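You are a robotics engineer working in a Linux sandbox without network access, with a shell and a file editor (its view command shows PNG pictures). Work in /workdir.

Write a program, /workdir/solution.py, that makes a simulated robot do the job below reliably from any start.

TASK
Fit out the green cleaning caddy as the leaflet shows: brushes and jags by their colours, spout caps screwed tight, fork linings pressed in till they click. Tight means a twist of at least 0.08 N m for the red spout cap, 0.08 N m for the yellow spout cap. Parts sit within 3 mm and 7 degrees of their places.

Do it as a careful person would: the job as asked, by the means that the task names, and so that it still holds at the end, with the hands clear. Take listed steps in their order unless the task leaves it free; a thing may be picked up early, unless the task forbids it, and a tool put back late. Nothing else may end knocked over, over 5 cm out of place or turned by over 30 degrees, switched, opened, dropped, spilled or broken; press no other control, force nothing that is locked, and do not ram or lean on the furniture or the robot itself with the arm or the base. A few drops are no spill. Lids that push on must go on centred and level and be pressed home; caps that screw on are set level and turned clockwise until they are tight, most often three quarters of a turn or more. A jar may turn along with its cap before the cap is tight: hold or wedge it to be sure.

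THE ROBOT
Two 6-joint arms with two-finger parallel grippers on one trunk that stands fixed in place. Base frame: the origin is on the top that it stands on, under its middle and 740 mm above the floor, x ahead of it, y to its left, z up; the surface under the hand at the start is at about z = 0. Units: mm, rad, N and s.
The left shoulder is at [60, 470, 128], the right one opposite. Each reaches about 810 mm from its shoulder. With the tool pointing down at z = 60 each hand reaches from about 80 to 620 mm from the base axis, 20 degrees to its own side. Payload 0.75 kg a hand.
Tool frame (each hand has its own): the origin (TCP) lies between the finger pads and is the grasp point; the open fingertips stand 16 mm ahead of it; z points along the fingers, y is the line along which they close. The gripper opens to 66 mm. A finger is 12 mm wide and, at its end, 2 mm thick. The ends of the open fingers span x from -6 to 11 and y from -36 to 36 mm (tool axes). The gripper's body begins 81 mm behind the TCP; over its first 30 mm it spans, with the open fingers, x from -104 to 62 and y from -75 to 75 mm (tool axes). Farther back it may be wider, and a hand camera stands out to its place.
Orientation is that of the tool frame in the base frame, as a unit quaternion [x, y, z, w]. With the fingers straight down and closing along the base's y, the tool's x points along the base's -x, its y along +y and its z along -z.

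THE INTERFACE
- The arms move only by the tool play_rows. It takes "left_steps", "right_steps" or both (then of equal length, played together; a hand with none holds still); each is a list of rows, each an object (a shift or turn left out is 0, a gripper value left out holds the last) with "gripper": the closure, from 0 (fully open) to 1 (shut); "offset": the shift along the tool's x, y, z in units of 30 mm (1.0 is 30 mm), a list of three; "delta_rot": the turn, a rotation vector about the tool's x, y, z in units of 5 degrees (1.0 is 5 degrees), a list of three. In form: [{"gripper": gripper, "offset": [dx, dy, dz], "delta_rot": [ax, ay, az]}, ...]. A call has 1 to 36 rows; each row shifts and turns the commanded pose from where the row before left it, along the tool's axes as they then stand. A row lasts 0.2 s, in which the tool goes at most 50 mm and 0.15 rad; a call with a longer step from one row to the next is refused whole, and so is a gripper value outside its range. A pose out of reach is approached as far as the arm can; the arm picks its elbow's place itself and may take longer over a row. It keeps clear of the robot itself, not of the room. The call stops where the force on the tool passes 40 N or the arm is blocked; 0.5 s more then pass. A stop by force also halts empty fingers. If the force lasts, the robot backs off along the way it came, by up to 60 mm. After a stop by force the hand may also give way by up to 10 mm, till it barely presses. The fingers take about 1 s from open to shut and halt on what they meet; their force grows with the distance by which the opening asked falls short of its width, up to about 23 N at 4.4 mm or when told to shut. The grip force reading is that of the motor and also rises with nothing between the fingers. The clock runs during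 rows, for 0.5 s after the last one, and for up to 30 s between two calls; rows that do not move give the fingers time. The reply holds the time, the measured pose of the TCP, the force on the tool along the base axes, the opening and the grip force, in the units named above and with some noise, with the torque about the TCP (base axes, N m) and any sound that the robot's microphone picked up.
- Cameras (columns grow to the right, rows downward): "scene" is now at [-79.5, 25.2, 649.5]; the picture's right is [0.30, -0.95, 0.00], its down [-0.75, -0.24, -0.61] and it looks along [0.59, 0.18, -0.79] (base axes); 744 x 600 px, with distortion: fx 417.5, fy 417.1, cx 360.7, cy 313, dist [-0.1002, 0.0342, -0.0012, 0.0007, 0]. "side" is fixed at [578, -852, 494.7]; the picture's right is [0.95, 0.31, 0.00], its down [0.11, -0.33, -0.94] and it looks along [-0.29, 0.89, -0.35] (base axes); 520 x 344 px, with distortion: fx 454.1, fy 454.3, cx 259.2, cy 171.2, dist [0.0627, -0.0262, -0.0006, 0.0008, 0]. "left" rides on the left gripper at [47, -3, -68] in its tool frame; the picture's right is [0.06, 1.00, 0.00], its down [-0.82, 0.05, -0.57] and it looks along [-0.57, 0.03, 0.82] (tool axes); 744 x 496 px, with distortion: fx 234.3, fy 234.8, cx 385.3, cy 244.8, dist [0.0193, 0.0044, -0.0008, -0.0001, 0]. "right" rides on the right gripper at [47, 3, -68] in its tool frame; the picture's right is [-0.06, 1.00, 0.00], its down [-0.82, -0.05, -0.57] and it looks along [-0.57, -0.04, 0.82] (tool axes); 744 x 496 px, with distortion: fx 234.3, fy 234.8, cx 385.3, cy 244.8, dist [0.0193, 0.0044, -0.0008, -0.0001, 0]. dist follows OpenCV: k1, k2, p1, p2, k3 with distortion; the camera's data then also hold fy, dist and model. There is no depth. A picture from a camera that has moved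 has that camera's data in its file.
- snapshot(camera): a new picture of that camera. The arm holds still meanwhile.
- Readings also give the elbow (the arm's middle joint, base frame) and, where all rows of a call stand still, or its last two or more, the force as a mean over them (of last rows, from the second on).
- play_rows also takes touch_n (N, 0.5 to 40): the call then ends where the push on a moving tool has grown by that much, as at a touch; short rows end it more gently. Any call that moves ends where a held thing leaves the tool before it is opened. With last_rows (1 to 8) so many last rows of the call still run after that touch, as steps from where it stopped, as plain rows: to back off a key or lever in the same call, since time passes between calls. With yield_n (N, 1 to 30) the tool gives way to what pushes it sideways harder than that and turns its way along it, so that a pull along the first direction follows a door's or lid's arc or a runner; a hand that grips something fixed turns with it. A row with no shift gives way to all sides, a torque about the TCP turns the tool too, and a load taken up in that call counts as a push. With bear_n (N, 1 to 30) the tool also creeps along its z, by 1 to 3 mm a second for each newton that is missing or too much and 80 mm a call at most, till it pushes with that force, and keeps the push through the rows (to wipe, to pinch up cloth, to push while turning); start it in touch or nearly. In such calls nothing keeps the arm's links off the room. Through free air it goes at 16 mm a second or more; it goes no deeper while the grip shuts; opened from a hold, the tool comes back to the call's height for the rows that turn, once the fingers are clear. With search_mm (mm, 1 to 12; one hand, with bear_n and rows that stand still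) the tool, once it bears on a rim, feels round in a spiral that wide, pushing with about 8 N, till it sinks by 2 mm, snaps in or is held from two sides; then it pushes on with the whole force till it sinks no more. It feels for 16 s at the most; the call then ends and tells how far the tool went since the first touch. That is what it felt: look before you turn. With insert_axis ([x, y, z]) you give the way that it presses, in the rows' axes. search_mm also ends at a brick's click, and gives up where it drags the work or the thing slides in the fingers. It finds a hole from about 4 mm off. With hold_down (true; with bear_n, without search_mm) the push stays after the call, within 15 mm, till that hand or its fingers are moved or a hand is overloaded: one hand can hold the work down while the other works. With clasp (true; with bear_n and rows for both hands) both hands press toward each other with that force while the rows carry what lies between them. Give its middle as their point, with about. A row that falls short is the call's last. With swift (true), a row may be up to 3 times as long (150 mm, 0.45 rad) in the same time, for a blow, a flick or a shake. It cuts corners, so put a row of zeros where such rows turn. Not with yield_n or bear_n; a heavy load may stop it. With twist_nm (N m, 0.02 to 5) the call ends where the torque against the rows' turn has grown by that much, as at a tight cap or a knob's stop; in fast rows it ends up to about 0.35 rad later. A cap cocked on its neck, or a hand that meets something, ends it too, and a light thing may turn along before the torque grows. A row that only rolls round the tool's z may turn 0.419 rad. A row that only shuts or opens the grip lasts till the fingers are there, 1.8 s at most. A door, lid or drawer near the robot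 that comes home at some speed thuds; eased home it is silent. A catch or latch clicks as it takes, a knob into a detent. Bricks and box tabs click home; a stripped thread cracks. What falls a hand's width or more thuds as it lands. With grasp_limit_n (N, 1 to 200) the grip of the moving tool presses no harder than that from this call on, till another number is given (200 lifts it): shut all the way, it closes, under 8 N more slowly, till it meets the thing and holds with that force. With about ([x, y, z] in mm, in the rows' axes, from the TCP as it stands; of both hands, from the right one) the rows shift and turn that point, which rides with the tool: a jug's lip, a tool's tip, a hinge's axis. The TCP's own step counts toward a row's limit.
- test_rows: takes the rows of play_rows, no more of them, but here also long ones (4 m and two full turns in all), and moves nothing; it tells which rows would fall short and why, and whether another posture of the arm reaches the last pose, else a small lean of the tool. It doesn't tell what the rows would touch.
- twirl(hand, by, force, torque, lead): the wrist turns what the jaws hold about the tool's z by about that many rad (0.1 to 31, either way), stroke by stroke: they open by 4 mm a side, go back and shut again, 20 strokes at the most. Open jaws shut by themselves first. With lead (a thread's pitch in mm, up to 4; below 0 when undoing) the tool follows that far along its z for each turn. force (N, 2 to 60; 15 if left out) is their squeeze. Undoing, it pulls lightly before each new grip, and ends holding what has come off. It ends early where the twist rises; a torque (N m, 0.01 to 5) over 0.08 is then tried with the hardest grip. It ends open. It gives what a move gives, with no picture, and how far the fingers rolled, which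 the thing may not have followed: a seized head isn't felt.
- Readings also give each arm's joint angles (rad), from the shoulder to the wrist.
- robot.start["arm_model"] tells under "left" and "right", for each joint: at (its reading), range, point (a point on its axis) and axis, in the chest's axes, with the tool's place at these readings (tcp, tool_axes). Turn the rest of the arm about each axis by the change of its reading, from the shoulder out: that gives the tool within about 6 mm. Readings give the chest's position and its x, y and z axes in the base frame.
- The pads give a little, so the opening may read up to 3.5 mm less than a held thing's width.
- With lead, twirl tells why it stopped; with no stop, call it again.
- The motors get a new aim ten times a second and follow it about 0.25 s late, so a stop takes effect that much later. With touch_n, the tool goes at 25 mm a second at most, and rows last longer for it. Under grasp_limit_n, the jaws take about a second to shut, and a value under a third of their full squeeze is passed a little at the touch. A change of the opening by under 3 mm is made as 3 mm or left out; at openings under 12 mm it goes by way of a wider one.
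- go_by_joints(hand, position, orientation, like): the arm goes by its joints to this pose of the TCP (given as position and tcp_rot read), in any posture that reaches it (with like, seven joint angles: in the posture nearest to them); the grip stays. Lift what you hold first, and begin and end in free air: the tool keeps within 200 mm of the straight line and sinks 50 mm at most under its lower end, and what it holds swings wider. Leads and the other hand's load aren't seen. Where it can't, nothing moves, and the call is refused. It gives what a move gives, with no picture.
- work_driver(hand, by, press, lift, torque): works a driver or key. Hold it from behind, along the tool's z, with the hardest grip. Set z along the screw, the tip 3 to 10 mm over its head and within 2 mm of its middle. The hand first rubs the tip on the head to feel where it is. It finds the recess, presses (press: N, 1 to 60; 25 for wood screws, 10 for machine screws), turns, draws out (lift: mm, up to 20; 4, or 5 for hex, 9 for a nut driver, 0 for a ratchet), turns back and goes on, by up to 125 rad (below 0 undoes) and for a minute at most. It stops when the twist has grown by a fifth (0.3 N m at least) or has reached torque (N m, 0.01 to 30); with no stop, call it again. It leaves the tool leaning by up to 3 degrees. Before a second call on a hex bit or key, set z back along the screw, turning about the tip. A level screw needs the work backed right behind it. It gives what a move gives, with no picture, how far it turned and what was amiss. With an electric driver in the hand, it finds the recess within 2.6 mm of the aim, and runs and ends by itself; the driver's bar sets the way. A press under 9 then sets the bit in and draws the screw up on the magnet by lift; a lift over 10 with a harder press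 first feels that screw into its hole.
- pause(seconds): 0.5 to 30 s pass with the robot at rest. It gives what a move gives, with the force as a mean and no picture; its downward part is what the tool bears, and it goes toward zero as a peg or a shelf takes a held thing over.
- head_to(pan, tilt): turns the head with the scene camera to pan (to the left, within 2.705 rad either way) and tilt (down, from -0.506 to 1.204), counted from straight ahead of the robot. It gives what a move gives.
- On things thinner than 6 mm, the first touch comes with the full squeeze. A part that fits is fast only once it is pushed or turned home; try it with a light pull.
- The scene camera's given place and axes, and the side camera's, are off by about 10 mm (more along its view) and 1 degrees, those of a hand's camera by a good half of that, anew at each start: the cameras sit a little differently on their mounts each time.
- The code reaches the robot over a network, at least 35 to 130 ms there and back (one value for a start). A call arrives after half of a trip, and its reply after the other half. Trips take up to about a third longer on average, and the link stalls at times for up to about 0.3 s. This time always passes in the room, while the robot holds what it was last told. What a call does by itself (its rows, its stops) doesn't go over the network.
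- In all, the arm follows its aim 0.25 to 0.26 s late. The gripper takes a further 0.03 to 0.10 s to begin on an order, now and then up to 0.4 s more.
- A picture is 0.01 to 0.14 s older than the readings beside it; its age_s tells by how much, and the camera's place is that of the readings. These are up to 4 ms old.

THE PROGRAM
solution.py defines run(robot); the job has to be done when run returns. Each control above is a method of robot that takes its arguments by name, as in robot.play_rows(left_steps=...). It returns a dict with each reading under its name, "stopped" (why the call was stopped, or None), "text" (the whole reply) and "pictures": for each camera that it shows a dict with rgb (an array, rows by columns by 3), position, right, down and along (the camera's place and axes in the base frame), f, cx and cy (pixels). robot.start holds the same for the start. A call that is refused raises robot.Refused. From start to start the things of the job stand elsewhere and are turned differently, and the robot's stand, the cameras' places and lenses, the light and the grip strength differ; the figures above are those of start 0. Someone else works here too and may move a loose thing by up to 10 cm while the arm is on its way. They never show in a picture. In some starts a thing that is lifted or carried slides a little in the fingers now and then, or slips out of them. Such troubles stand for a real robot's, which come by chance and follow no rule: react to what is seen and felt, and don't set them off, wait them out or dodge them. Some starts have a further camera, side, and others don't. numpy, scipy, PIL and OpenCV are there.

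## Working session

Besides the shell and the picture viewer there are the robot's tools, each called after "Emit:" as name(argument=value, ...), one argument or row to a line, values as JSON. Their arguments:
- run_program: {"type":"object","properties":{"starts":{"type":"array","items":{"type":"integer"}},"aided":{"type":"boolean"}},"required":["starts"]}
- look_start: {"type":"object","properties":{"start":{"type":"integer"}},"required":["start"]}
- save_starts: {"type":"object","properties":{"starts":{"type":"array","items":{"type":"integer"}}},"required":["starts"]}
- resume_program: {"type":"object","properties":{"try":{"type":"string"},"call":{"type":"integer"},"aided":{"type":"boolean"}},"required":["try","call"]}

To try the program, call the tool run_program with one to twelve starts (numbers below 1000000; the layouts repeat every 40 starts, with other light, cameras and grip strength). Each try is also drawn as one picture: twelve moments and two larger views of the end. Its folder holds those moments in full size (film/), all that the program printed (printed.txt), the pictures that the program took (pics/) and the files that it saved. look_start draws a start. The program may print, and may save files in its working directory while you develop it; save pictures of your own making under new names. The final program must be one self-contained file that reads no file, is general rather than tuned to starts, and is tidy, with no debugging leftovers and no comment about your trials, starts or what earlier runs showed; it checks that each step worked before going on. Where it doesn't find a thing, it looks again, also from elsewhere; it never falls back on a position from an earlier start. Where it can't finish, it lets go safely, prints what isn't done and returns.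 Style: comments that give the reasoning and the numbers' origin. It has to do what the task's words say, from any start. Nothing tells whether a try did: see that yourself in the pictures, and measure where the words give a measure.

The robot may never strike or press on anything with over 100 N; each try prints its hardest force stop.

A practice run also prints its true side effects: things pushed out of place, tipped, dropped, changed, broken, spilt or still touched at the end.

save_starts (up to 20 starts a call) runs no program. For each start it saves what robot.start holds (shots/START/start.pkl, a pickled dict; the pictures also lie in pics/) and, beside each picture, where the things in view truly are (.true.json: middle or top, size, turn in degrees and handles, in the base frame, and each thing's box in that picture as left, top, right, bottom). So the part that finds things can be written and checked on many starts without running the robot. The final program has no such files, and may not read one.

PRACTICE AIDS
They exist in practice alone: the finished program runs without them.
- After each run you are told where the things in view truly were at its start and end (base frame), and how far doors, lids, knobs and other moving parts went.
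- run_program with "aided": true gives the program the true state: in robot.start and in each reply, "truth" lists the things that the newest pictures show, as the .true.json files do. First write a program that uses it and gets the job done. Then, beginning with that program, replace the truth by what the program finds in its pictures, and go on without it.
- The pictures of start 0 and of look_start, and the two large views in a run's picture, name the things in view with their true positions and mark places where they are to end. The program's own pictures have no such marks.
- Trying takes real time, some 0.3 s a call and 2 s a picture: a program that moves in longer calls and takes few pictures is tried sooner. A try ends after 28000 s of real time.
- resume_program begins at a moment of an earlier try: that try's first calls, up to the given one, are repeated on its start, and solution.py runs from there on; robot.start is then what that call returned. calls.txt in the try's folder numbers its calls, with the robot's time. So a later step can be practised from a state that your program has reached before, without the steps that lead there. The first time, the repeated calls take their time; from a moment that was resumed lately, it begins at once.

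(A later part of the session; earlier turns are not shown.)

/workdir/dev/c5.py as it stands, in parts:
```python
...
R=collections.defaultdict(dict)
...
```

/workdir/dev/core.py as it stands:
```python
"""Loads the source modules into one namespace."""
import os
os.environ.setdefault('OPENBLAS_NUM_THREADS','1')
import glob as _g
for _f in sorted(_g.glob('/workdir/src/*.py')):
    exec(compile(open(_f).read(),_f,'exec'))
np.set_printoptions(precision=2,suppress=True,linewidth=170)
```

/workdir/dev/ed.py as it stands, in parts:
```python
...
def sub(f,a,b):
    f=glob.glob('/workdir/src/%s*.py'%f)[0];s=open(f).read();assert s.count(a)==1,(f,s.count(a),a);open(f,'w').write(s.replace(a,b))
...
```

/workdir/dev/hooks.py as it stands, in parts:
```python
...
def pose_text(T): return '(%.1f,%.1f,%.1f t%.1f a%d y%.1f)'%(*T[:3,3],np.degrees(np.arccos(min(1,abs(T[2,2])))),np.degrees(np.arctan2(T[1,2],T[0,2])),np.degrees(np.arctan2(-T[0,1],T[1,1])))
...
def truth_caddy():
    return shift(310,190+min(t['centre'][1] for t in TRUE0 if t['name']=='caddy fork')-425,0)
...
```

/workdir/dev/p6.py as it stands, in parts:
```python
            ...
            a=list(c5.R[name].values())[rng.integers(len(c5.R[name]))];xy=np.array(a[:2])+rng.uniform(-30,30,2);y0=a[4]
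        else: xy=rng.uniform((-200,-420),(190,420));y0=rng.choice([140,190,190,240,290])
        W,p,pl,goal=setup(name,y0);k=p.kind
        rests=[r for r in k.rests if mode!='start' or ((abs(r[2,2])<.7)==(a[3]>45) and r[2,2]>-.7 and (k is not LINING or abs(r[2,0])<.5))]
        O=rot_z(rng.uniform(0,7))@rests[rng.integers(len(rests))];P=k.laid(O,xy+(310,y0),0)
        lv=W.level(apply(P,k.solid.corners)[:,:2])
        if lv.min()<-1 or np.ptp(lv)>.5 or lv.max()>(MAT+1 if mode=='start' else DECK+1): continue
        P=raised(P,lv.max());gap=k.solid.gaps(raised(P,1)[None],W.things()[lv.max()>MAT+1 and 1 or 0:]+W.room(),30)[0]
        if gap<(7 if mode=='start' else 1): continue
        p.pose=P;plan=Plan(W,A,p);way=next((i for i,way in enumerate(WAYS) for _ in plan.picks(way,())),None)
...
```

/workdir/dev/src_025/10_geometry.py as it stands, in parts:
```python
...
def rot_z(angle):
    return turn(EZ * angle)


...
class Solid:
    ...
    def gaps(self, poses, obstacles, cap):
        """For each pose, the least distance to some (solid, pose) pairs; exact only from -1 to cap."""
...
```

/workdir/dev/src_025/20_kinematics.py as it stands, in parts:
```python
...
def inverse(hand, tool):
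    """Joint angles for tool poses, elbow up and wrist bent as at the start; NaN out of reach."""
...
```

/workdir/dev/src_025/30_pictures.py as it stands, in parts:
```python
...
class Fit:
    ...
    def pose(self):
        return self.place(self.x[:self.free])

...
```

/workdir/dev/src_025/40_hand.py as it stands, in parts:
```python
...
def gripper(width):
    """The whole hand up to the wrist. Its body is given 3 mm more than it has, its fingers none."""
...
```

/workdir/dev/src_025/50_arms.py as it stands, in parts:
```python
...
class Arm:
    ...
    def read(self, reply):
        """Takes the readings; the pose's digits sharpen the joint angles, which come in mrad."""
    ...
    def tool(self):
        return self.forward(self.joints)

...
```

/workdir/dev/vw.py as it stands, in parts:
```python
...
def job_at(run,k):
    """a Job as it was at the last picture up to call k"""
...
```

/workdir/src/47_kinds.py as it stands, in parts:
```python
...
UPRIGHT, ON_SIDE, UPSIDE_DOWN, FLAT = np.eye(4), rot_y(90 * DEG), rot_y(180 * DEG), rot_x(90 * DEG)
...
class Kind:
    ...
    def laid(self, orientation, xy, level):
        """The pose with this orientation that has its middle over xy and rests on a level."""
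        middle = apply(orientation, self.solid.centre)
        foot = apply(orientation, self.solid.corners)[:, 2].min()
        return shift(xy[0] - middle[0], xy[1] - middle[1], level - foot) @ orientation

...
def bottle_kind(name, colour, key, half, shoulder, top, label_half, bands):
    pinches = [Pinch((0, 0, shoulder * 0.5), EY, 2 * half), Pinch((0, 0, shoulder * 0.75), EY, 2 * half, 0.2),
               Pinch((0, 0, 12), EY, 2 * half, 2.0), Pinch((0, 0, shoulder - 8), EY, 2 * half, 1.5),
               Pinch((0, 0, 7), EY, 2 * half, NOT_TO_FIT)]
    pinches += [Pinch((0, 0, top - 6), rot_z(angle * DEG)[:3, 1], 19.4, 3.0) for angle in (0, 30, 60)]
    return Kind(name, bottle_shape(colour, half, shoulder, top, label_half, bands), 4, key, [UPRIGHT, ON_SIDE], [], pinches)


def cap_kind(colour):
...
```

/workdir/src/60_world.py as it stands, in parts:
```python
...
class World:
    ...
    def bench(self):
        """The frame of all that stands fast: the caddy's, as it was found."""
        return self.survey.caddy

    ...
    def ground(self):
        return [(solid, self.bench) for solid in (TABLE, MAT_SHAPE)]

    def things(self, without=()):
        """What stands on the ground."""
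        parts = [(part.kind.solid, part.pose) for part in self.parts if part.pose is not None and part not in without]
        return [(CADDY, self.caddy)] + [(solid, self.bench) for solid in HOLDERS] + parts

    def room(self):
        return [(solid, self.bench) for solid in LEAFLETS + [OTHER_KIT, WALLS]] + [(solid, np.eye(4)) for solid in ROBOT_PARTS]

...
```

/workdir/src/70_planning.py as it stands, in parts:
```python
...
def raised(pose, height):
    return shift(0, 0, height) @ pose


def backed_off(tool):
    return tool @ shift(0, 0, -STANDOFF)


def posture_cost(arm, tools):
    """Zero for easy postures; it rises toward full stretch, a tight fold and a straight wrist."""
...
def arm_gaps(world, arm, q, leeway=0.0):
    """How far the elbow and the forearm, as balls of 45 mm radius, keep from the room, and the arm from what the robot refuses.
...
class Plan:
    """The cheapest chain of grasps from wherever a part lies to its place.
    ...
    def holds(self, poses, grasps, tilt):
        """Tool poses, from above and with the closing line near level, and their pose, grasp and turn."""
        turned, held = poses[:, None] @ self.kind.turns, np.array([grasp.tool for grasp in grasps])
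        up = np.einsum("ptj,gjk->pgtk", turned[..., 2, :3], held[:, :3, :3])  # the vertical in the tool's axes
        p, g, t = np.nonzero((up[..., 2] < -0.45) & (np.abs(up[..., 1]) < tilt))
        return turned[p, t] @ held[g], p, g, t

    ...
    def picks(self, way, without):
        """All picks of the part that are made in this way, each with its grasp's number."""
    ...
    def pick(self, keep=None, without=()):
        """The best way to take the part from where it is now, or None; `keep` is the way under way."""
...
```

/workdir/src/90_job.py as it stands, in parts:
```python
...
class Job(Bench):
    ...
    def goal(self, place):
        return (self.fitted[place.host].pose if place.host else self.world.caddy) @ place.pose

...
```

```bash
cd /workdir/dev; cat ../src/60_world.py
```

```text
# ======================================================================================
# What is known of the bench, and finding parts in pictures
# ======================================================================================

class Part:
    def __init__(self, kind):
        self.kind = kind
        self.pose = None  # None while it is lost or in a hand
        self.views = []  # the latest pictures that show it at this pose
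        self.lean = LEVEL
        self.place = None  # where it has been fitted
        self.turned = None  # of a cap that the thread has caught: how far it has been turned (rad)
        self.last_seen = np.array([300.0, 0.0, MAT])
        self.shunned = []  # tool poses from which it has been tried in vain

    @property
    def middle(self):
        return apply(self.pose, self.kind.solid.centre)

    @property
    def loose(self):
        return self.pose is not None and self.place is None and self.turned is None

    def lose(self):
        if self.pose is not None:
            self.last_seen, self.pose, self.views, self.place = self.middle, None, [], None


FOUND, SURE = 0.58, 0.7  # a score is the share of edges and colours that fit: chance gives up to a half, and shade costs up to a third
LEVEL, LOOSE, FREE = 0.012, 0.04, 0.25  # how far a part may lean (rad): on a level, in a socket, over an edge
Match = collections.namedtuple("Match", "score pose lean views")
NO_MATCH = Match(0.0, None, LEVEL, [])


def best_of(matches):
    return max(matches, key=lambda match: match.score, default=NO_MATCH)


class World:
    def __init__(self, survey, places):
        self.survey, self.places = survey, places
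        self.parts = [Part(place.kind) for place in places]
        self.surveyed = False
        self.slid = np.eye(4)  # how the caddy has moved since the survey

    @property
    def bench(self):
        """The frame of all that stands fast: the caddy's, as it was found."""
        return self.survey.caddy

    @property
    def caddy(self):
        return self.slid @ self.bench

    def lost(self):
        """The parts that have to be looked for; a cap on its thread goes wherever its bottle does."""
        held = [arm.held for arm in self.survey.arms.values()]
        return [part for part in self.parts if part.pose is None and part not in held and part.turned is None]

    def ground(self):
        return [(solid, self.bench) for solid in (TABLE, MAT_SHAPE)]

    def things(self, without=()):
        """What stands on the ground."""
        parts = [(part.kind.solid, part.pose) for part in self.parts if part.pose is not None and part not in without]
        return [(CADDY, self.caddy)] + [(solid, self.bench) for solid in HOLDERS] + parts

    def room(self):
        return [(solid, self.bench) for solid in LEAFLETS + [OTHER_KIT, WALLS]] + [(solid, np.eye(4)) for solid in ROBOT_PARTS]

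    def obstacles(self, without=()):
        return self.ground() + self.things(without) + self.room()

    def hazards(self, without=()):
        """The obstacles and, until the parts have been found, all the space that they might fill."""
        return self.obstacles(without) + ([] if self.surveyed else [(UNSEEN, self.bench)])

    def level(self, xy):
        """The height of the ground, a fixture or a fitted part; minus infinity off the table."""
        levels = np.full(len(xy), -np.inf)
        for solid, pose in self.ground() + self.things([part for part in self.parts if not part.place]):
            if np.linalg.norm(xy - apply(pose, solid.centre)[:2], axis=1).min() < solid.radius:
                levels = np.max([levels] + [piece.top(xy, pose) for piece in solid.pieces], axis=0)
        return levels

    def sunk(self, part):
        """How far the part has to rise to be clear of the holder, pocket or edge that it sits in."""
        points = apply(part.pose, part.kind.solid.skin[0][::4])
        return np.clip((self.level(points[:, :2]) - points[:, 2]).max(), 0, 45)

    def prepare(self, view):
        """Takes the light's colour from the bare mat and table, and readies the view for colours."""
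        grid = np.mgrid[-300:420:14, -420:420:14].reshape(2, -1).T
        on_mat = MAT_SHAPE.distance(np.c_[grid, np.full(len(grid), MAT)]) < 0.1
        points = apply(self.bench, np.c_[grid, np.where(on_mat, MAT, 0) + 0.5])
        shown = view.shows(points, self.obstacles(), 0)
        colours = view.sample(view.project(points[shown])[None])[0] if shown.any() else view.rgb.reshape(-1, 3)
        if shown.any():
            colours = colours / np.where(on_mat[shown, None], 1, (0.97, 0.81, 0.62))  # the table's wood against the mat
        brightness = colours.mean(1, keepdims=True) + 1
        view.balance(np.median(colours / brightness, axis=0) * np.median(brightness))
        return view

    # ---- rating and fitting a pose

    def best_views(self, part, centre, views, count=3):
        """The views that show most of a place, from close by and from different sides."""
        probes = centre + np.vstack([np.zeros(3), np.eye(3), -np.eye(3)[:2]]) * 0.5 * part.kind.solid.radius
        others, chosen = self.obstacles([part]), []
        worth = np.array([view.shows(probes, others, 0).mean() ** 2 / np.linalg.norm(view.eye - centre) for view in views])
        while len(chosen) < count and worth.max(initial=0) > 1 / 1200:
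            chosen.append(views[worth.argmax()])
            worth *= [min(1, angle_between(view.eye - centre, chosen[-1].eye - centre) / (35 * DEG)) for view in views]
        return chosen

    def afloat(self, kind, pose):
        """How high a pose is over a holder's socket or over bare level ground, and how well that is known; else zero."""
        for foot in apply(self.bench, np.reshape(kind.sockets, (-1, 3))) if pose[2, 2] > 0.98 else ():
            if np.linalg.norm(foot - pose[:3, 3]) < 8:
                return pose[2, 3] - foot[2], 0.1
        corners = apply(pose, kind.solid.corners)
        levels = self.level(corners[::3, :2])
        height = corners[:, 2].min() - levels[0]
        bare = -1 < levels.min() and levels.max() < min(MAT, levels.min()) + 0.5
        return (height, 0.5) if bare and abs(height) < 8 else (0.0, 1.5)

    def rate(self, part, views, pose, lean, reaches=(6, 4, 3), limit=150, sliver=0):
        """Fits a pose of the part to some views, and rates it from 0 to 1 by edges and colours.

        A `sliver` of its key colour, up to that many samples, is not judged: that suits a part that is expected there.
        """
        kind, solid = part.kind, part.kind.solid
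        others = in_the_way(views, apply(pose, solid.centre), solid.radius + 10, self.obstacles([part]))
        height, play = self.afloat(kind, pose)  # what a part stands on tells its height better than a picture does
        spread = [6, 6, 6 if lean == FREE and play > 0.1 else play, lean, lean, 0.2]
        fit = fit_freely(views, solid, shift(0, 0, -height) @ pose, spread, others, solid.centre, reaches=reaches, limit=limit)
        patches = [Patches(view, solid, fit.pose, others, 2, slip) for view, slip in zip(views, fit.slips)]
        colour = sum(p.support * p.share for p in patches) / max(sum(p.share for p in patches), 0.3)
        keyed = np.concatenate([p.suits[p.colours == COLOURS.index(kind.key)] for p in patches])
        doubt = max(0, 0.4 - keyed.mean()) if len(keyed) > sliver else 0.1  # brushes, for one, differ by their collars alone
        doubt += max(0, 0.4 - max(p.share for p in patches)) + 0.03 * max(0, abs(self.afloat(kind, fit.pose)[0]) - 2)
        return Match((fit.support + colour) / 2 - 0.6 * doubt - 0.1 * lean, fit.pose, lean, views)

    def plausible(self, part, match):
        """The match, marked down if it has the part floating or sunk into something."""
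        points = apply(match.pose, part.kind.solid.skin[0][::3])
        gaps = np.min([solid.distance(apply(inv(pose), points)) for solid, pose in self.obstacles([part])], axis=0)
        loose = np.array([solid.distance(apply(inv(pose), points)) for solid, pose in self.things([part]) + self.room()]).min(0)
        upside_down = match.pose[2, 2] < -0.7  # rare, and from afar a block looks the same both ways
        return match._replace(score=match.score - 0.02 * max(0, abs(gaps.min()) - 5) - 2 * np.mean(loose < -1.5) - 0.03 * upside_down)

    def resting_poses(self, kind, xy):
        """The ways that a part may lie at a place: on the level there, or tipped over an edge nearby."""
        rim = ring(0.8 * kind.solid.radius, 0, sides=12)
        levels = np.maximum(0, self.level(np.r_[[xy], xy + rim[:, :2]]))
        downhill = (levels.mean() - levels[1:]) @ rim
        for orientation in (orientation for rest in kind.rests for orientation in kind.yawed(rest)):
            yield kind.laid(orientation, xy, levels[0]), LEVEL
            if 3 < np.ptp(levels) < 20 and np.linalg.norm(downhill) > 1:
                tipped = turn(np.cross(EZ, unit(downhill)) * min(0.33, np.ptp(levels) / kind.solid.radius)) @ orientation
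                yield kind.laid(tipped, xy, levels.min()), FREE

    def guesses(self, part, views, xy, span):
        """For each way that the part may lie, where round xy it best matches the pictures."""
        solid, level = part.kind.solid, max(0, self.level(np.array([xy]))[0])
        others = in_the_way(views, (*xy, level), 2 * solid.radius, self.things([part]) + self.room())
        mm_per_px = np.linalg.norm(views[0].eye - (*xy, level)) / views[0].f
        blur = max(1.5, 0.05 * solid.radius / mm_per_px)  # half a step of yaw moves an edge about that far
        steps = np.arange(-span, span + 1e-6, blur * mm_per_px)
        offsets = np.array([(x, y, 0) for x in steps for y in steps])
        for pose, lean in self.resting_poses(part.kind, xy):
            middle, scores, shares = apply(pose, solid.centre), 0, 0
            for view in views:
                outline, patches = Outline(view, solid, pose, others, 50), Patches(view, solid, pose, others, 5)
                if patches.share > 0.15 and len(outline.uv) >= 6:
                    moves = (view.project(middle + offsets) - view.project(middle))[:, None]
                    scores += patches.share * (view.on_edges(outline.uv + moves, outline.across, blur).mean(1) +
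                                               view.in_colour(patches.uv + moves, patches.colours) @ patches.weights) / 2
                    shares += patches.share
            if shares:
                yield scores.max() / max(shares, 0.4), shift(*offsets[scores.argmax()]) @ pose, lean, blur

    def locate(self, part, views, xy, span):
        """The best match for the part round xy, however it lies."""
        guesses = sorted(self.guesses(part, views[:2], xy, span), key=lambda guess: -guess[0])[:5]
        if not guesses or guesses[0][0] < 0.35:
            return NO_MATCH
        reaches = np.geomspace(max(6, 2.5 * guesses[0][3]), 3, 4).round().astype(int)
        matches = [self.rate(part, views, pose, lean, reaches, 80) for _, pose, lean, _ in guesses]
        best = best_of(matches)
        starts = [best.pose]
        if 0.45 < best.score < SURE:
            middle = shift(*apply(best.pose, part.kind.solid.centre))
            starts += [middle @ turn(sign * 0.25 * axis) @ inv(middle) @ best.pose for axis in (EX, EY) for sign in (1, -1)]
        matches += [self.rate(part, views, pose, FREE, reaches + 1, 80) for pose in starts]
        return best_of(self.plausible(part, match) for match in matches)

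    # ---- finding parts

    def proposals(self, part, view):
        """Places where the picture shows about as much of the part's key colour as it should, with weights."""
        kind, expected = part.kind, part.kind.key_area
        _, _, stats, centres = cv2.connectedComponentsWithStats(cv2.medianBlur(view.mask(kind.key), 3) & view.valid)
        rays = view.rays(centres[1:])
        falls = np.minimum(rays[:, 2], -0.01)
        areas = stats[1:, cv2.CC_STAT_AREA] * ((view.eye[2] - 25) / falls / view.f) ** 2 * (rays @ view.camera[:3, 2]) ** 3
        fitting = (falls < -0.3) & (areas > 0.12 * expected) & (areas < 4 * expected)
        for height in kind.key_heights if fitting.any() else ():
            levels = np.arange(110, -1, -2)
            points = view.eye + rays[fitting, None] * ((levels + height - view.eye[2]) / falls[fitting, None])[..., None]
            landed = levels <= self.level(points[..., :2].reshape(-1, 2)).reshape(-1, len(levels)) + 1
            points = points[np.arange(len(points)), landed.argmax(1)]
            distances = np.linalg.norm(points - view.eye, axis=1)
            good = landed.any(1) & (distances < 520) & view.shows(points, self.obstacles([part]), 0)
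            weights = 200 / np.maximum(distances, 200) / (1 + np.log(areas[fitting] / expected) ** 2)
            # With a known thing behind it, the colour most likely belongs to that.
            behind = view.on_level(centres[1:][fitting], MAT + 2)
            weights[~in_sight(view.eye, behind, self.things([part]) + self.room(), 2)] *= 0.05
            yield from zip(points[good, :2], weights[good])

    def search(self, part, views):
        """The best match for a part in the holders' free sockets or where its colour shows."""
        kind, best = part.kind, NO_MATCH
        for foot in kind.sockets:
            pose = self.bench @ shift(*foot)
            chosen = self.best_views(part, apply(pose, kind.solid.centre) + 0.5 * kind.sunk * EZ, views)
            if chosen and not any(other.pose is not None and apart(other.pose, pose)[0] < 15 for other in self.parts):
                best = best_of([best, self.rate(part, chosen, pose, LOOSE, (8, 6, 4, 3))])
        if best.score > FOUND:
            return best
        span = 6 + 0.6 * kind.solid.radius
        found = [(*xy, weight) for view in views for xy, weight in self.proposals(part, view)]
        found = np.array(found).reshape(-1, 3)
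        for _ in range(5):
            if best.score > SURE or not len(found):
                break
            close = np.linalg.norm(found[:, None, :2] - found[:, :2], axis=2) < span
            group = close[(close @ found[:, 2]).argmax()]
            xy, weight, found = np.average(found[group, :2], 0, found[group, 2]), found[group, 2].sum(), found[~group]
            chosen = self.best_views(part, np.r_[xy, max(0, self.level(xy[None])[0]) + 0.5 * kind.solid.radius], views)
            match = self.locate(part, chosen, xy, span) if chosen else NO_MATCH
            note("    try", kind.name, xy, "w%.1f n%d %.2f" % (weight, len(chosen), match.score), show(part, match))  # DEV
            best = best_of([best, match])
        return best

    def detect(self, views, parts):
        """Looks for those of these parts that are lost: the plainest first, since they hide and mimic others."""
        for part in 2 * sorted(parts, key=lambda part: (not part.kind.sockets, -part.kind.key_area)):
            if part.pose is None:
                match = self.search(part, views)
                note("  detect", part.kind.name, "%.2f" % match.score, show(part, match))  # DEV
                if match.score > FOUND:
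                    _, part.pose, part.lean, part.views = match

    # ---- keeping track of things

    def trim(self, view):
        """Where enough of the caddy shows, takes out what error is left in this very posture.

        That is up to 4 mm. Beyond it, the caddy has been pushed along the mat, with all that is in it.
        """
        arm = view.arm
        others = self.things()[1:] + ([(arm.held.kind.solid, arm.tool @ arm.grip)] if arm.held else [])

        def fit_caddy(sideways, yaw, reaches):
            return fit_freely([view], CADDY, self.caddy, [sideways, sideways, 1.2, 0.4 * DEG, 0.4 * DEG, yaw], others,
                              apply(inv(self.caddy), arm.tool[:3, 3]), reaches=reaches, noise=1.5)

        fit = fit_caddy(1.2, 0.4 * DEG, (7, 5, 4, 3))
        note("  trim %.2f %d" % (fit.support, fit.count), fit.x[:3], np.degrees(fit.x[3:6]), "%.2f" % fit.x[6])  # DEV
        far = np.hypot(*fit.x[:2]) > 3
        if fit.count > 150 and (far or fit.support < 0.8):
            loose = fit_caddy(8, 2 * DEG, (18, 11, 7, 4, 3))
            note("  loose %.2f %d" % (loose.support, loose.count), loose.x[:3], np.degrees(loose.x[3:6]))  # DEV
            if loose.support > max(0.8, fit.support + (-0.02 if far else 0.05)):
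                fit = loose
            if fit is loose and np.hypot(*fit.x[:2]) > 4.5:
                move = on_table(fit.pose) @ inv(self.caddy)
                note("  SLID")  # DEV
                self.slid = move @ self.slid
                for part in self.parts:
                    part.pose = move @ part.pose if part.place else part.pose
        if fit.support > 0.6 and fit.count > 80:
            arm.trim = inv(arm.tool) @ self.caddy @ inv(fit.pose) @ arm.tool
            view.camera = arm.camera(view.q)

    def confirm(self, part, view, close=False):
        """Sharpens the part's pose by a new picture, or marks it lost if it isn't there.

        From `close` by, with the fingers round it, too little of it may show to find it anew or to call it lost.
        """
        match = self.rate(part, [view], part.pose, part.lean, (10, 6, 4, 3), sliver=np.inf if close else 4)
        if match.score < SURE and not close:
            match = best_of([match, self.locate(part, [view], part.middle[:2], 6 + 0.6 * part.kind.solid.radius)])
        note("  confirm", part.kind.name, "%.2f" % match.score, show(part, match))  # DEV
        if match.score < FOUND - 0.08:
            if not close:
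                part.lose()
            return False
        earlier = part.views[:2] if np.linalg.norm(apply(match.pose, part.kind.solid.centre) - part.middle) < 10 else []
        if earlier:
            together = best_of(self.rate(part, [view] + earlier, match.pose, lean, (6, 4, 3), 200) for lean in {match.lean, FREE})
            note("  together", len(together.views), "%.2f" % together.score, show(part, together))  # DEV
            match = together if together.score > min(SURE, match.score - 0.1) else match
        _, part.pose, part.lean, part.views = match
        return True

    def review(self, view, without=()):
        """Looks afresh for any loose part close by whose colours are gone from its place."""
        for part in self.parts:
            if part.loose and part not in without and np.linalg.norm(part.middle - view.eye) < 280:
                patches = Patches(view, part.kind.solid, part.pose, self.obstacles([part]), 2)
                keyed = patches.suits[patches.colours == COLOURS.index(part.kind.key)]
                if patches.share > 0.7 and len(keyed) > 3 and keyed.mean() < 0.3 and not self.confirm(part, view):
                    self.detect([view], [part])

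    def refit_grip(self, view):
        """Finds how the held part sits in the fingers: as it was taken or, if that fits worse, slid or swung.

        A swing shows so little that it is believed only on good evidence, or once the part has been pushed.
        """
        arm = view.arm
        solid, tool = arm.held.kind.squeezed(arm.pinch, arm.width), arm.tool
        pad = shift(*arm.pinch.pad) @ turn(swing(EZ, unit(-tool[2, :3] * (1, 0, 1))))  # with z the way that the part would slide

        def attempt(start, spread):
            fit = Fit([view], solid, lambda x: tool @ pad @ step(x) @ start @ inv(pad) @ arm.taken, spread,
                      self.things(), reaches=(12, 8, 5, 3) if spread[0] > 0.9 else (6, 4, 3), limit=200, noise=1.0)
            return Match((fit.support + Patches(view, solid, fit.pose, self.things()).support) / 2, fit.pose, FREE, [view])

        # The pads fix the part's y and its turns about x and z.
        match = attempt(np.eye(4), (0.8, 0.3, 0.8, 0.012, 0.025, 0.015))
        starts = [(0, 0)] if match.score > 0.78 else itertools.product((0, 5, 11), (0, -0.25, 0.25))
        slid = best_of(attempt(shift(0, 0, slide) @ rot_y(swung), (1, 0.5, 4, 0.03, 0.15, 0.04)) for slide, swung in starts)
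        note("  grip %.2f %.2f" % (match.score, slid.score), *(grip_text(arm, inv(tool) @ m.pose) for m in (match, slid)))  # DEV
        arm.grip = inv(tool) @ match.pose
        if slid.score > max(match.score + (0.02 if arm.strained else 0.08), 0.55):
            arm.grip = arm.taken = inv(tool) @ slid.pose
        view.blockers.append((solid, inv(arm.mount) @ arm.grip))

    def refit_seated(self, part, view):
        """Sharpens the pose of a fitted part, which has no more than its play to move in."""
        others = in_the_way([view], part.middle, part.kind.solid.radius, self.obstacles([part]))
        fit = fit_freely([view], part.kind.solid, part.pose, (0.7, 0.7, 0.5, 0.008, 0.008, 0.015), others, reaches=(5, 4, 3), noise=1.0)
        note("  host %.2f %d" % (fit.support, fit.count), fit.x[:3], np.degrees(fit.x[3:6]))  # DEV
        if fit.support > 0.5:
            part.pose = fit.pose
```

```bash
cd /workdir/dev; cat c5.py | head -30; python3 - <<'E'
import re
s=open('p6.py').read()
s=s.replace("""        else: xy=rng.uniform((-200""","""        elif mode=='moved':
            a=list(c5.R[name].values())[rng.integers(len(c5.R[name]))];xy=np.array(a[:2])+rot_z(rng.uniform(0,7))[:2,0]*rng.uniform(40,100);y0=a[4]
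        else: xy=rng.uniform((-200""")
s=s.replace("if mode!='start' or","if mode=='drop' or").replace("(MAT+1 if mode=='start' else","(MAT+1 if mode!='drop' else").replace("(7 if mode=='start' else 1)","(7 if mode!='drop' else 1)")
open('p6.py','w').write(s)
E
(python3 p6.py moved 150 'tip block' 'brass guide' 'patch tin' 'solvent bottle' > /tmp/m1.txt 2>&1 &) ; timeout 560 python3 p6.py moved 150 'oil bottle' 'red cap' 'yellow cap' 'fork lining' > /tmp/m2.txt 2>&1; cat /tmp/m1.txt /tmp/m2.txt
```

```text
"""where loose things were first detected (bench frame), over all runs"""
import glob,re,json,numpy as np,collections
R=collections.defaultdict(dict)
for d in sorted(glob.glob('/workdir/runs/0[12]*_start*')):
    s=int(d.split('start')[1])%40
    if int(d[14:17])<16: continue
    T=[t for f in glob.glob(f'/workdir/shots/{s}/pics/*.true.json') for t in json.load(open(f))['things']]
    y0=190+min(t['centre'][1] for t in T if t['name']=='caddy fork')-425
    try: L=open(d+'/log.txt').read().split('=====')[0]
    except: continue
    for m in re.finditer(r'detect (.*?) (0\.\d\d) \((.*?),(.*?),(.*?) t(.*?) ',L):
        if float(m[2])>.65 and not re.search('jag|brush|handle|^fork$',m[1]): R[m[1]][s,round(float(m[3])/40) if 'lining' in m[1] else 0]=(float(m[3])-310,float(m[4])-y0,float(m[5]),float(m[6]),y0)

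import cv2
def board():
    im=np.full((700,1100,3),255,np.uint8)
    for x,y in(((-75,75),(-179,179)),((134,156),(-160,160)),((-113,194),(-429,428)),((90,180),(219,321)),((87,114),(-408,-382)),((198,204),(-215,215))):
        cv2.rectangle(im,px(x[0],y[0]),px(x[1],y[1]),(0,0,0),1)
    return im
def px(x,y): return int(520-y),int(350-x)
if __name__=='__main__':
    im=board();C={'red cap':(0,0,255),'yellow cap':(0,200,220),'brass guide':(40,120,160),'patch tin':(255,0,0),'solvent bottle':(0,60,120),'oil bottle':(150,150,150),'tip block':(0,160,0),'fork lining':(0,140,255)}
    for k,v in R.items():
        A=np.array(list(v.values()));print(k,len(A),'lying',(A[:,3]>45).sum(),dict(collections.Counter(A[:,4])))
        for a in A: cv2.circle(im,px(*a[:2]),7,C[k],2 if a[3]>45 else -1)
    cv2.imwrite('/workdir/pics/a.png',im)
tip block no pick 4/150 [135   0   0   9   0   0   0   2] 0.0s each [(-241, 47, 190, 'z1.0', 'g30'), (-198, 319, 290, 'z1.0', 'g9'), (44, 296, 190, 'z1.0', 'g11'), (-200, 364, 290, 'z1.0', 'g25')]
brass guide no pick 5/150 [140   1   0   0   0   3   1] 0.0s each [(257, -205, 190, 'z1.0', 'g25'), (300, -188, 290, 'z1.0', 'g30'), (248, -171, 190, 'z1.0', 'g17'), (246, -165, 190, 'z1.0', 'g15'), (231, -174, 190, 'z-0.2', 'g8')]
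oil bottle no pick 3/150 [139   2   0   2   0   4] 0.0s each [(353, -285, 190, 'z0.0', 'g30'), (358, -269, 190, 'z0.0', 'g30'), (330, -269, 190, 'z0.0', 'g30')]
red cap no pick 0/150 [150] 0.0s each []
yellow cap no pick 0/150 [149   1] 0.0s each []
fork lining no pick 0/150 [149   1] 0.0s each []
```

```bash
sleep 20; cat /tmp/m1.txt; cd /workdir/dev; python3 c5.py; grep -h "no longer where" -A3 ../runs/02[2358]_*/log.txt | grep -c detect
```

```text
tip block no pick 4/150 [135   0   0   9   0   0   0   2] 0.0s each [(-241, 47, 190, 'z1.0', 'g30'), (-198, 319, 290, 'z1.0', 'g9'), (44, 296, 190, 'z1.0', 'g11'), (-200, 364, 290, 'z1.0', 'g25')]
brass guide no pick 5/150 [140   1   0   0   0   3   1] 0.0s each [(257, -205, 190, 'z1.0', 'g25'), (300, -188, 290, 'z1.0', 'g30'), (248, -171, 190, 'z1.0', 'g17'), (246, -165, 190, 'z1.0', 'g15'), (231, -174, 190, 'z-0.2', 'g8')]
patch tin no pick 1/150 [148   0   0   0   0   1] 0.0s each [(259, -181, 190, 'z1.0', 'g9')]
solvent bottle no pick 6/150 [132   0   0   7   0   4   0   0   1] 0.0s each [(336, -249, 240, 'z0.0', 'g30'), (346, -195, 290, 'z0.0', 'g30'), (351, -224, 290, 'z0.0', 'g30'), (307, -216, 190, 'z0.0', 'g30'), (337, -180, 240, 'z0.0', 'g30'), (338, -184, 290, 'z0.0', 'g30')]
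solvent bottle 40 lying 13 {np.float64(190.0): 22, np.float64(140.0): 4, np.float64(290.0): 10, np.float64(240.0): 4}
fork lining 81 lying 58 {np.float64(190.0): 44, np.float64(140.0): 8, np.float64(290.0): 21, np.float64(240.0): 8}
tip block 40 lying 0 {np.float64(190.0): 22, np.float64(140.0): 4, np.float64(290.0): 10, np.float64(240.0): 4}
red cap 40 lying 40 {np.float64(190.0): 22, np.float64(140.0): 4, np.float64(290.0): 10, np.float64(240.0): 4}
yellow cap 40 lying 39 {np.float64(190.0): 22, np.float64(140.0): 4, np.float64(290.0): 10, np.float64(240.0): 4}
patch tin 40 lying 0 {np.float64(190.0): 22, np.float64(140.0): 4, np.float64(290.0): 10, np.float64(240.0): 4}
brass guide 39 lying 2 {np.float64(190.0): 21, np.float64(140.0): 4, np.float64(290.0): 10, np.float64(240.0): 4}
oil bottle 40 lying 5 {np.float64(190.0): 22, np.float64(140.0): 4, np.float64(290.0): 10, np.float64(240.0): 4}
9
```

View /workdir/pics/a.png

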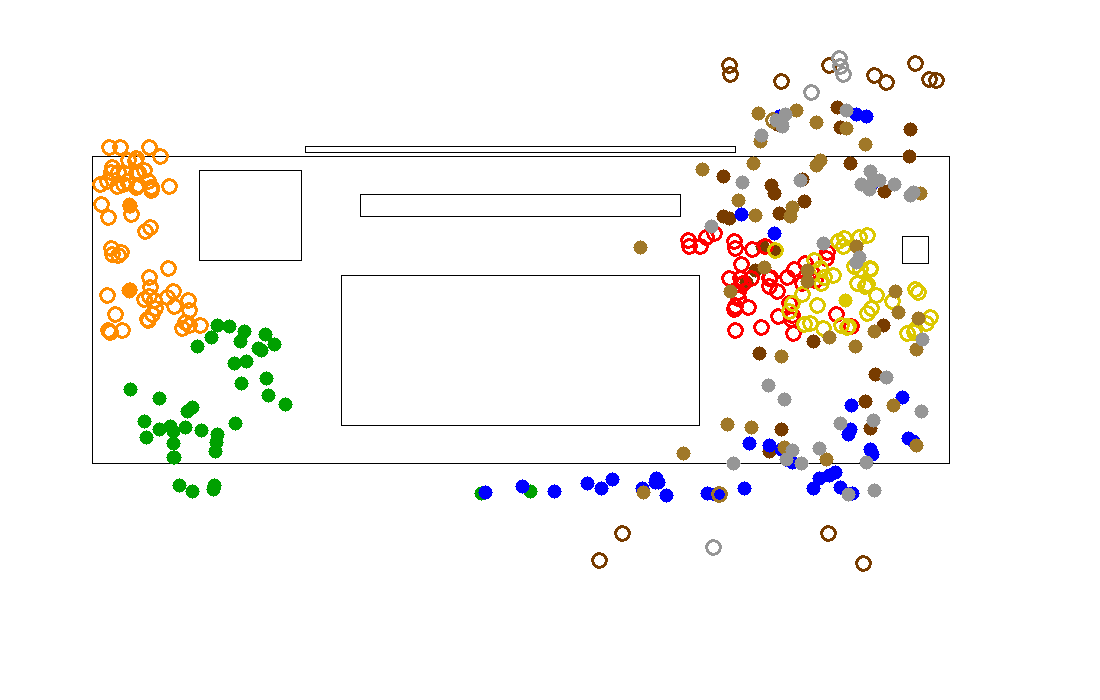

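```bash
cd /workdir/dev; cat ed.py; cat core.py | head -60; cat > q2.py <<'E'
from vw import *
import core,sys
job=job_at('028_start141',416);W=job.world
p=next(p for p in W.parts if p.kind.name=='solvent bottle');print(p.pose)
if p.pose is None:
    T=W.bench@inv(core.truth_caddy())
    p.pose=T@p.kind.laid(rot_z(-67*DEG)@ON_SIDE,(653,-40),0)
pl=job.PL['solvent bottle']
plan=core.Plan(W,job.arms,p,pl,job.goal(pl))
print([len(list(plan.picks(w,()))) for w in core.WAYS])
pk=plan.pick();print(pk and (pk.cost,pk.arm.hand,core.pose_text(pk.tool),pk.grasp.pinch,pk.skew,pk.arm.inverse(pk.tool)))
E
python3 q2.py; sed -i 's/for angle in (0, 30, 60)\]/for angle in (0, 30, 45, 60)]/' ../src/47_kinds.py; python3 q2.py
```

```text
import glob
def sub(f,a,b):
    f=glob.glob('/workdir/src/%s*.py'%f)[0];s=open(f).read();assert s.count(a)==1,(f,s.count(a),a);open(f,'w').write(s.replace(a,b))
def between(f,a,z,b):
    """replace from a up to (not including) z"""
    f=glob.glob('/workdir/src/%s*.py'%f)[0];s=open(f).read();assert s.count(a)==1,(f,s.count(a),a);i=s.index(a);j=s.index(z,i+1) if z else len(s);open(f,'w').write(s[:i]+b+s[j:])
"""Loads the source modules into one namespace."""
import os
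os.environ.setdefault('OPENBLAS_NUM_THREADS','1')
import glob as _g
for _f in sorted(_g.glob('/workdir/src/*.py')):
    exec(compile(open(_f).read(),_f,'exec'))
np.set_printoptions(precision=2,suppress=True,linewidth=170)
None
[0, 0, 0, 0, 0, 0, 0, 0, 0, 0, 0, 0, 0]
None
None
[0, 0, 0, 0, 0, 0, 0, 0, 0, 0, 0, 0, 0]
None
```

```bash
cd /workdir/dev; cat >> q2.py <<'E'
G=p.kind.grasps;arm=job.arms['right']
tools,_,g,_=plan.holds(p.pose[None],G,.9)
for t,k in zip(tools,g):
    q=arm.inverse(np.array([t,core.backed_off(t),core.raised(t,18)]))
    if np.isnan(q[0]).any(): continue
    op=min(66,G[k].pinch.width+9)
    print(G[k].pinch.point,t[:3,2].round(2),t[:3,1].round(2),q[0],'post',core.posture_cost(arm,np.array([t,core.backed_off(t),core.raised(t,18)])),'ground %.1f'%gripper(op).gaps(t[None],W.ground(),12)[0],'things %.1f'%gripper(op).gaps(t[None],W.things([p])+W.room(),12)[0],'arm %.1f'%core.arm_gaps(W,arm,q[:1])[0])
E
python3 q2.py | cut -c1-220
```

```text
None
[0, 0, 0, 0, 0, 0, 0, 0, 0, 0, 0, 0, 0]
None
```

```bash
cd /workdir/dev; cat >> q2.py <<'E'
print(p.pose,p.middle,len(tools),W.bench,core.truth_caddy())
for t,k in zip(tools,g):
    w=t[:3,3]-HAND*t[:3,2]-SHOULDER['right']
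    if np.linalg.norm(w)<640: print(G[k].pinch.point,t[:3,2].round(2),t[:3,1].round(2),np.linalg.norm(w))
E
python3 q2.py | cut -c1-220
```

```text
None
[0, 0, 0, 0, 0, 0, 0, 0, 0, 0, 0, 0, 0]
None
[[  0.     0.92   0.4  637.53]
 [ -0.     0.4   -0.92   5.34]
 [ -1.     0.     0.    22.  ]
 [  0.     0.     0.     1.  ]] [654.61 -34.13  22.  ] 90 [[  1.    -0.01   0.   309.67]
 [  0.01   1.     0.   243.49]
 [  0.     0.     1.     0.  ]
 [  0.     0.     0.     1.  ]] [[  1.   0.   0. 310.]
 [  0.   1.   0. 240.]
 [  0.   0.   1.   0.]
 [  0.   0.   0.   1.]]
```

```bash
cd /workdir/dev; python3 - <<'E'
from core import *
for g in SOLVENT.grasps:
    if g.pinch.width<20 and abs(g.pinch.axis[0]+.707)<.01: print(g.pinch.point,g.tool[:3,2].round(2),g.tool[:3,1].round(2))
print(collections.Counter((g.pinch.point,tuple(np.round(g.pinch.axis,2))) for g in SOLVENT.grasps))
E
```

```text
(0, 0, 80) [ 0.  0. -1.] [-0.71  0.71  0.  ]
Counter({((0, 0, 36.15), (np.float64(0.0), np.float64(1.0), np.float64(0.0))): 24, ((0, 0, 54.224999999999994), (np.float64(0.0), np.float64(1.0), np.float64(0.0))): 24, ((0, 0, 12), (np.float64(0.0), np.float64(1.0), np.float64(0.0))): 24, ((0, 0, 64.3), (np.float64(0.0), np.float64(1.0), np.float64(0.0))): 24, ((0, 0, 7), (np.float64(0.0), np.float64(1.0), np.float64(0.0))): 21, ((0, 0, 80), (np.float64(0.0), np.float64(1.0), np.float64(0.0))): 1, ((0, 0, 80), (np.float64(-0.5), np.float64(0.87), np.float64(0.0))): 1, ((0, 0, 80), (np.float64(-0.71), np.float64(0.71), np.float64(0.0))): 1, ((0, 0, 80), (np.float64(-0.87), np.float64(0.5), np.float64(0.0))): 1})
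```

```bash
cd /workdir/dev; python3 - <<'E'
from ed import *
sub('47',"""    pinches += [Pinch((0, 0, top - 6), rot_z(angle * DEG)[:3, 1], 19.4, 3.0) for angle in (0, 30, 45, 60)]
""","""    pinches += [Pinch((0, 0, top - 6), rot_z(angle * DEG)[:3, 1], 19.4, 3.0) for angle in (0, 30, 60)]
    # Lying crosswise at the end of the arm's reach, it can only be had by the neck, from a slant.
    pinches += [Pinch((0, 0, top - 4), rot_z(angle * DEG)[:3, 1], 19.4, NOT_TO_FIT, (3, 0, 12)) for angle in (30, 45, 60)]
""")
E
python3 - <<'E'
from core import *
for g in SOLVENT.grasps:
    if g.pinch.width<20 and g.pinch.cost>5: print(g.pinch.point,g.tool[:3,2].round(2),g.tool[:3,1].round(2))
E
python3 q2.py | cut -c1-220 | head -20
```

```text
(0, 0, 82) [ 0.  0. -1.] [-0.5   0.87  0.  ]
(0, 0, 82) [-0.22 -0.13 -0.97] [-0.5   0.87  0.  ]
(0, 0, 82) [-0.43 -0.25 -0.87] [-0.5   0.87  0.  ]
(0, 0, 82) [-0.61 -0.35 -0.71] [-0.5   0.87  0.  ]
(0, 0, 82) [-0.75 -0.43 -0.5 ] [-0.5   0.87  0.  ]
(0, 0, 82) [-0.84 -0.48 -0.26] [-0.5   0.87  0.  ]
(0, 0, 82) [ 0.84  0.48 -0.26] [-0.5   0.87  0.  ]
(0, 0, 82) [ 0.75  0.43 -0.5 ] [-0.5   0.87  0.  ]
(0, 0, 82) [ 0.61  0.35 -0.71] [-0.5   0.87  0.  ]
(0, 0, 82) [ 0.43  0.25 -0.87] [-0.5   0.87  0.  ]
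(0, 0, 82) [ 0.22  0.13 -0.97] [-0.5   0.87  0.  ]
(0, 0, 82) [ 0.  0. -1.] [-0.71  0.71  0.  ]
(0, 0, 82) [-0.18 -0.18 -0.97] [-0.71  0.71  0.  ]
(0, 0, 82) [-0.35 -0.35 -0.87] [-0.71  0.71  0.  ]
(0, 0, 82) [-0.5  -0.5  -0.71] [-0.71  0.71  0.  ]
(0, 0, 82) [-0.61 -0.61 -0.5 ] [-0.71  0.71  0.  ]
(0, 0, 82) [-0.68 -0.68 -0.26] [-0.71  0.71  0.  ]
(0, 0, 82) [ 0.68  0.68 -0.26] [-0.71  0.71  0.  ]
(0, 0, 82) [ 0.61  0.61 -0.5 ] [-0.71  0.71  0.  ]
(0, 0, 82) [ 0.5   0.5  -0.71] [-0.71  0.71  0.  ]
(0, 0, 82) [ 0.35  0.35 -0.87] [-0.71  0.71  0.  ]
(0, 0, 82) [ 0.18  0.18 -0.97] [-0.71  0.71  0.  ]
(0, 0, 82) [ 0.  0. -1.] [-0.87  0.5   0.  ]
(0, 0, 82) [-0.13 -0.22 -0.97] [-0.87  0.5   0.  ]
(0, 0, 82) [-0.25 -0.43 -0.87] [-0.87  0.5   0.  ]
(0, 0, 82) [-0.35 -0.61 -0.71] [-0.87  0.5   0.  ]
(0, 0, 82) [-0.43 -0.75 -0.5 ] [-0.87  0.5   0.  ]
(0, 0, 82) [-0.48 -0.84 -0.26] [-0.87  0.5   0.  ]
(0, 0, 82) [ 0.48  0.84 -0.26] [-0.87  0.5   0.  ]
(0, 0, 82) [ 0.43  0.75 -0.5 ] [-0.87  0.5   0.  ]
(0, 0, 82) [ 0.35  0.61 -0.71] [-0.87  0.5   0.  ]
(0, 0, 82) [ 0.25  0.43 -0.87] [-0.87  0.5   0.  ]
(0, 0, 82) [ 0.13  0.22 -0.97] [-0.87  0.5   0.  ]
None
[4, 4, 4, 0, 4, 0, 0, 0, 0, 0, 4, 0, 4]
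(np.float64(14.19181695358184), 'right', '(667.7,-80.3,28.3 t52.2 a62 y-66.6)', Pinch(point=(0, 0, 82), axis=array([-0.71,  0.71,  0.  ]), width=19.4, cost=6.0, pad=(3, 0, 12), taper=0.0), 0.0, array([0.43, 1.11, 0.67, 0
(0, 0, 82) [ 0.36  0.7  -0.61] [-0.65 -0.28 -0.71] [ 0.44  1.1   0.68  0.8   0.74 -2.19] post [0.67 0.   0.71] ground 5.9 things 12.0 arm 16.4
(0, 0, 82) [ 0.52  0.51 -0.68] [-0.65 -0.28 -0.71] [ 0.53  1.01  0.8   0.34  0.55 -1.78] post [0.44 0.33 0.38] ground 6.6 things 12.0 arm 12.6
(0, 0, 82) [ 0.52  0.51 -0.68] [0.65 0.28 0.71] [0.52 1.01 0.81 0.35 0.55 1.35] post [0.43 0.34 0.37] ground 6.7 things 12.0 arm 12.2
(0, 0, 82) [ 0.36  0.7  -0.61] [0.65 0.28 0.71] [0.43 1.11 0.67 0.8  0.74 0.95] post [0.69 0.   0.73] ground 5.7 things 12.0 arm 14.2
(0, 0, 82) [ 0.66  0.57 -0.48] [-0.46 -0.2  -0.87] [ 0.54  0.94  1.1   1.29  0.16 -2.79] post [inf inf inf] ground -10.6 things -7.3 arm -1.9
(0, 0, 82) [ 0.66  0.57 -0.48] [0.46 0.2  0.87] [0.53 0.94 1.1  1.31 0.16 0.32] post [inf inf inf] ground -10.9 things -7.3 arm -5.5
[[  0.     0.92   0.4  637.53]
 [ -0.     0.4   -0.92   5.34]
 [ -1.     0.     0.    22.  ]
 [  0.     0.     0.     1.  ]] [654.61 -34.13  22.  ] 118 [[  1.    -0.01   0.   309.67]
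 [  0.01   1.     0.   243.49]
 [  0.     0.     1.     0.  ]
 [  0.     0.     0.     1.  ]] [[  1.   0.   0. 310.]
 [  0.   1.   0. 240.]
 [  0.   0.   1.   0.]
 [  0.   0.   0.   1.]]
(0, 0, 82) [ 0.2   0.63 -0.75] [-0.79 -0.34 -0.5 ] 629.0455760990443
```

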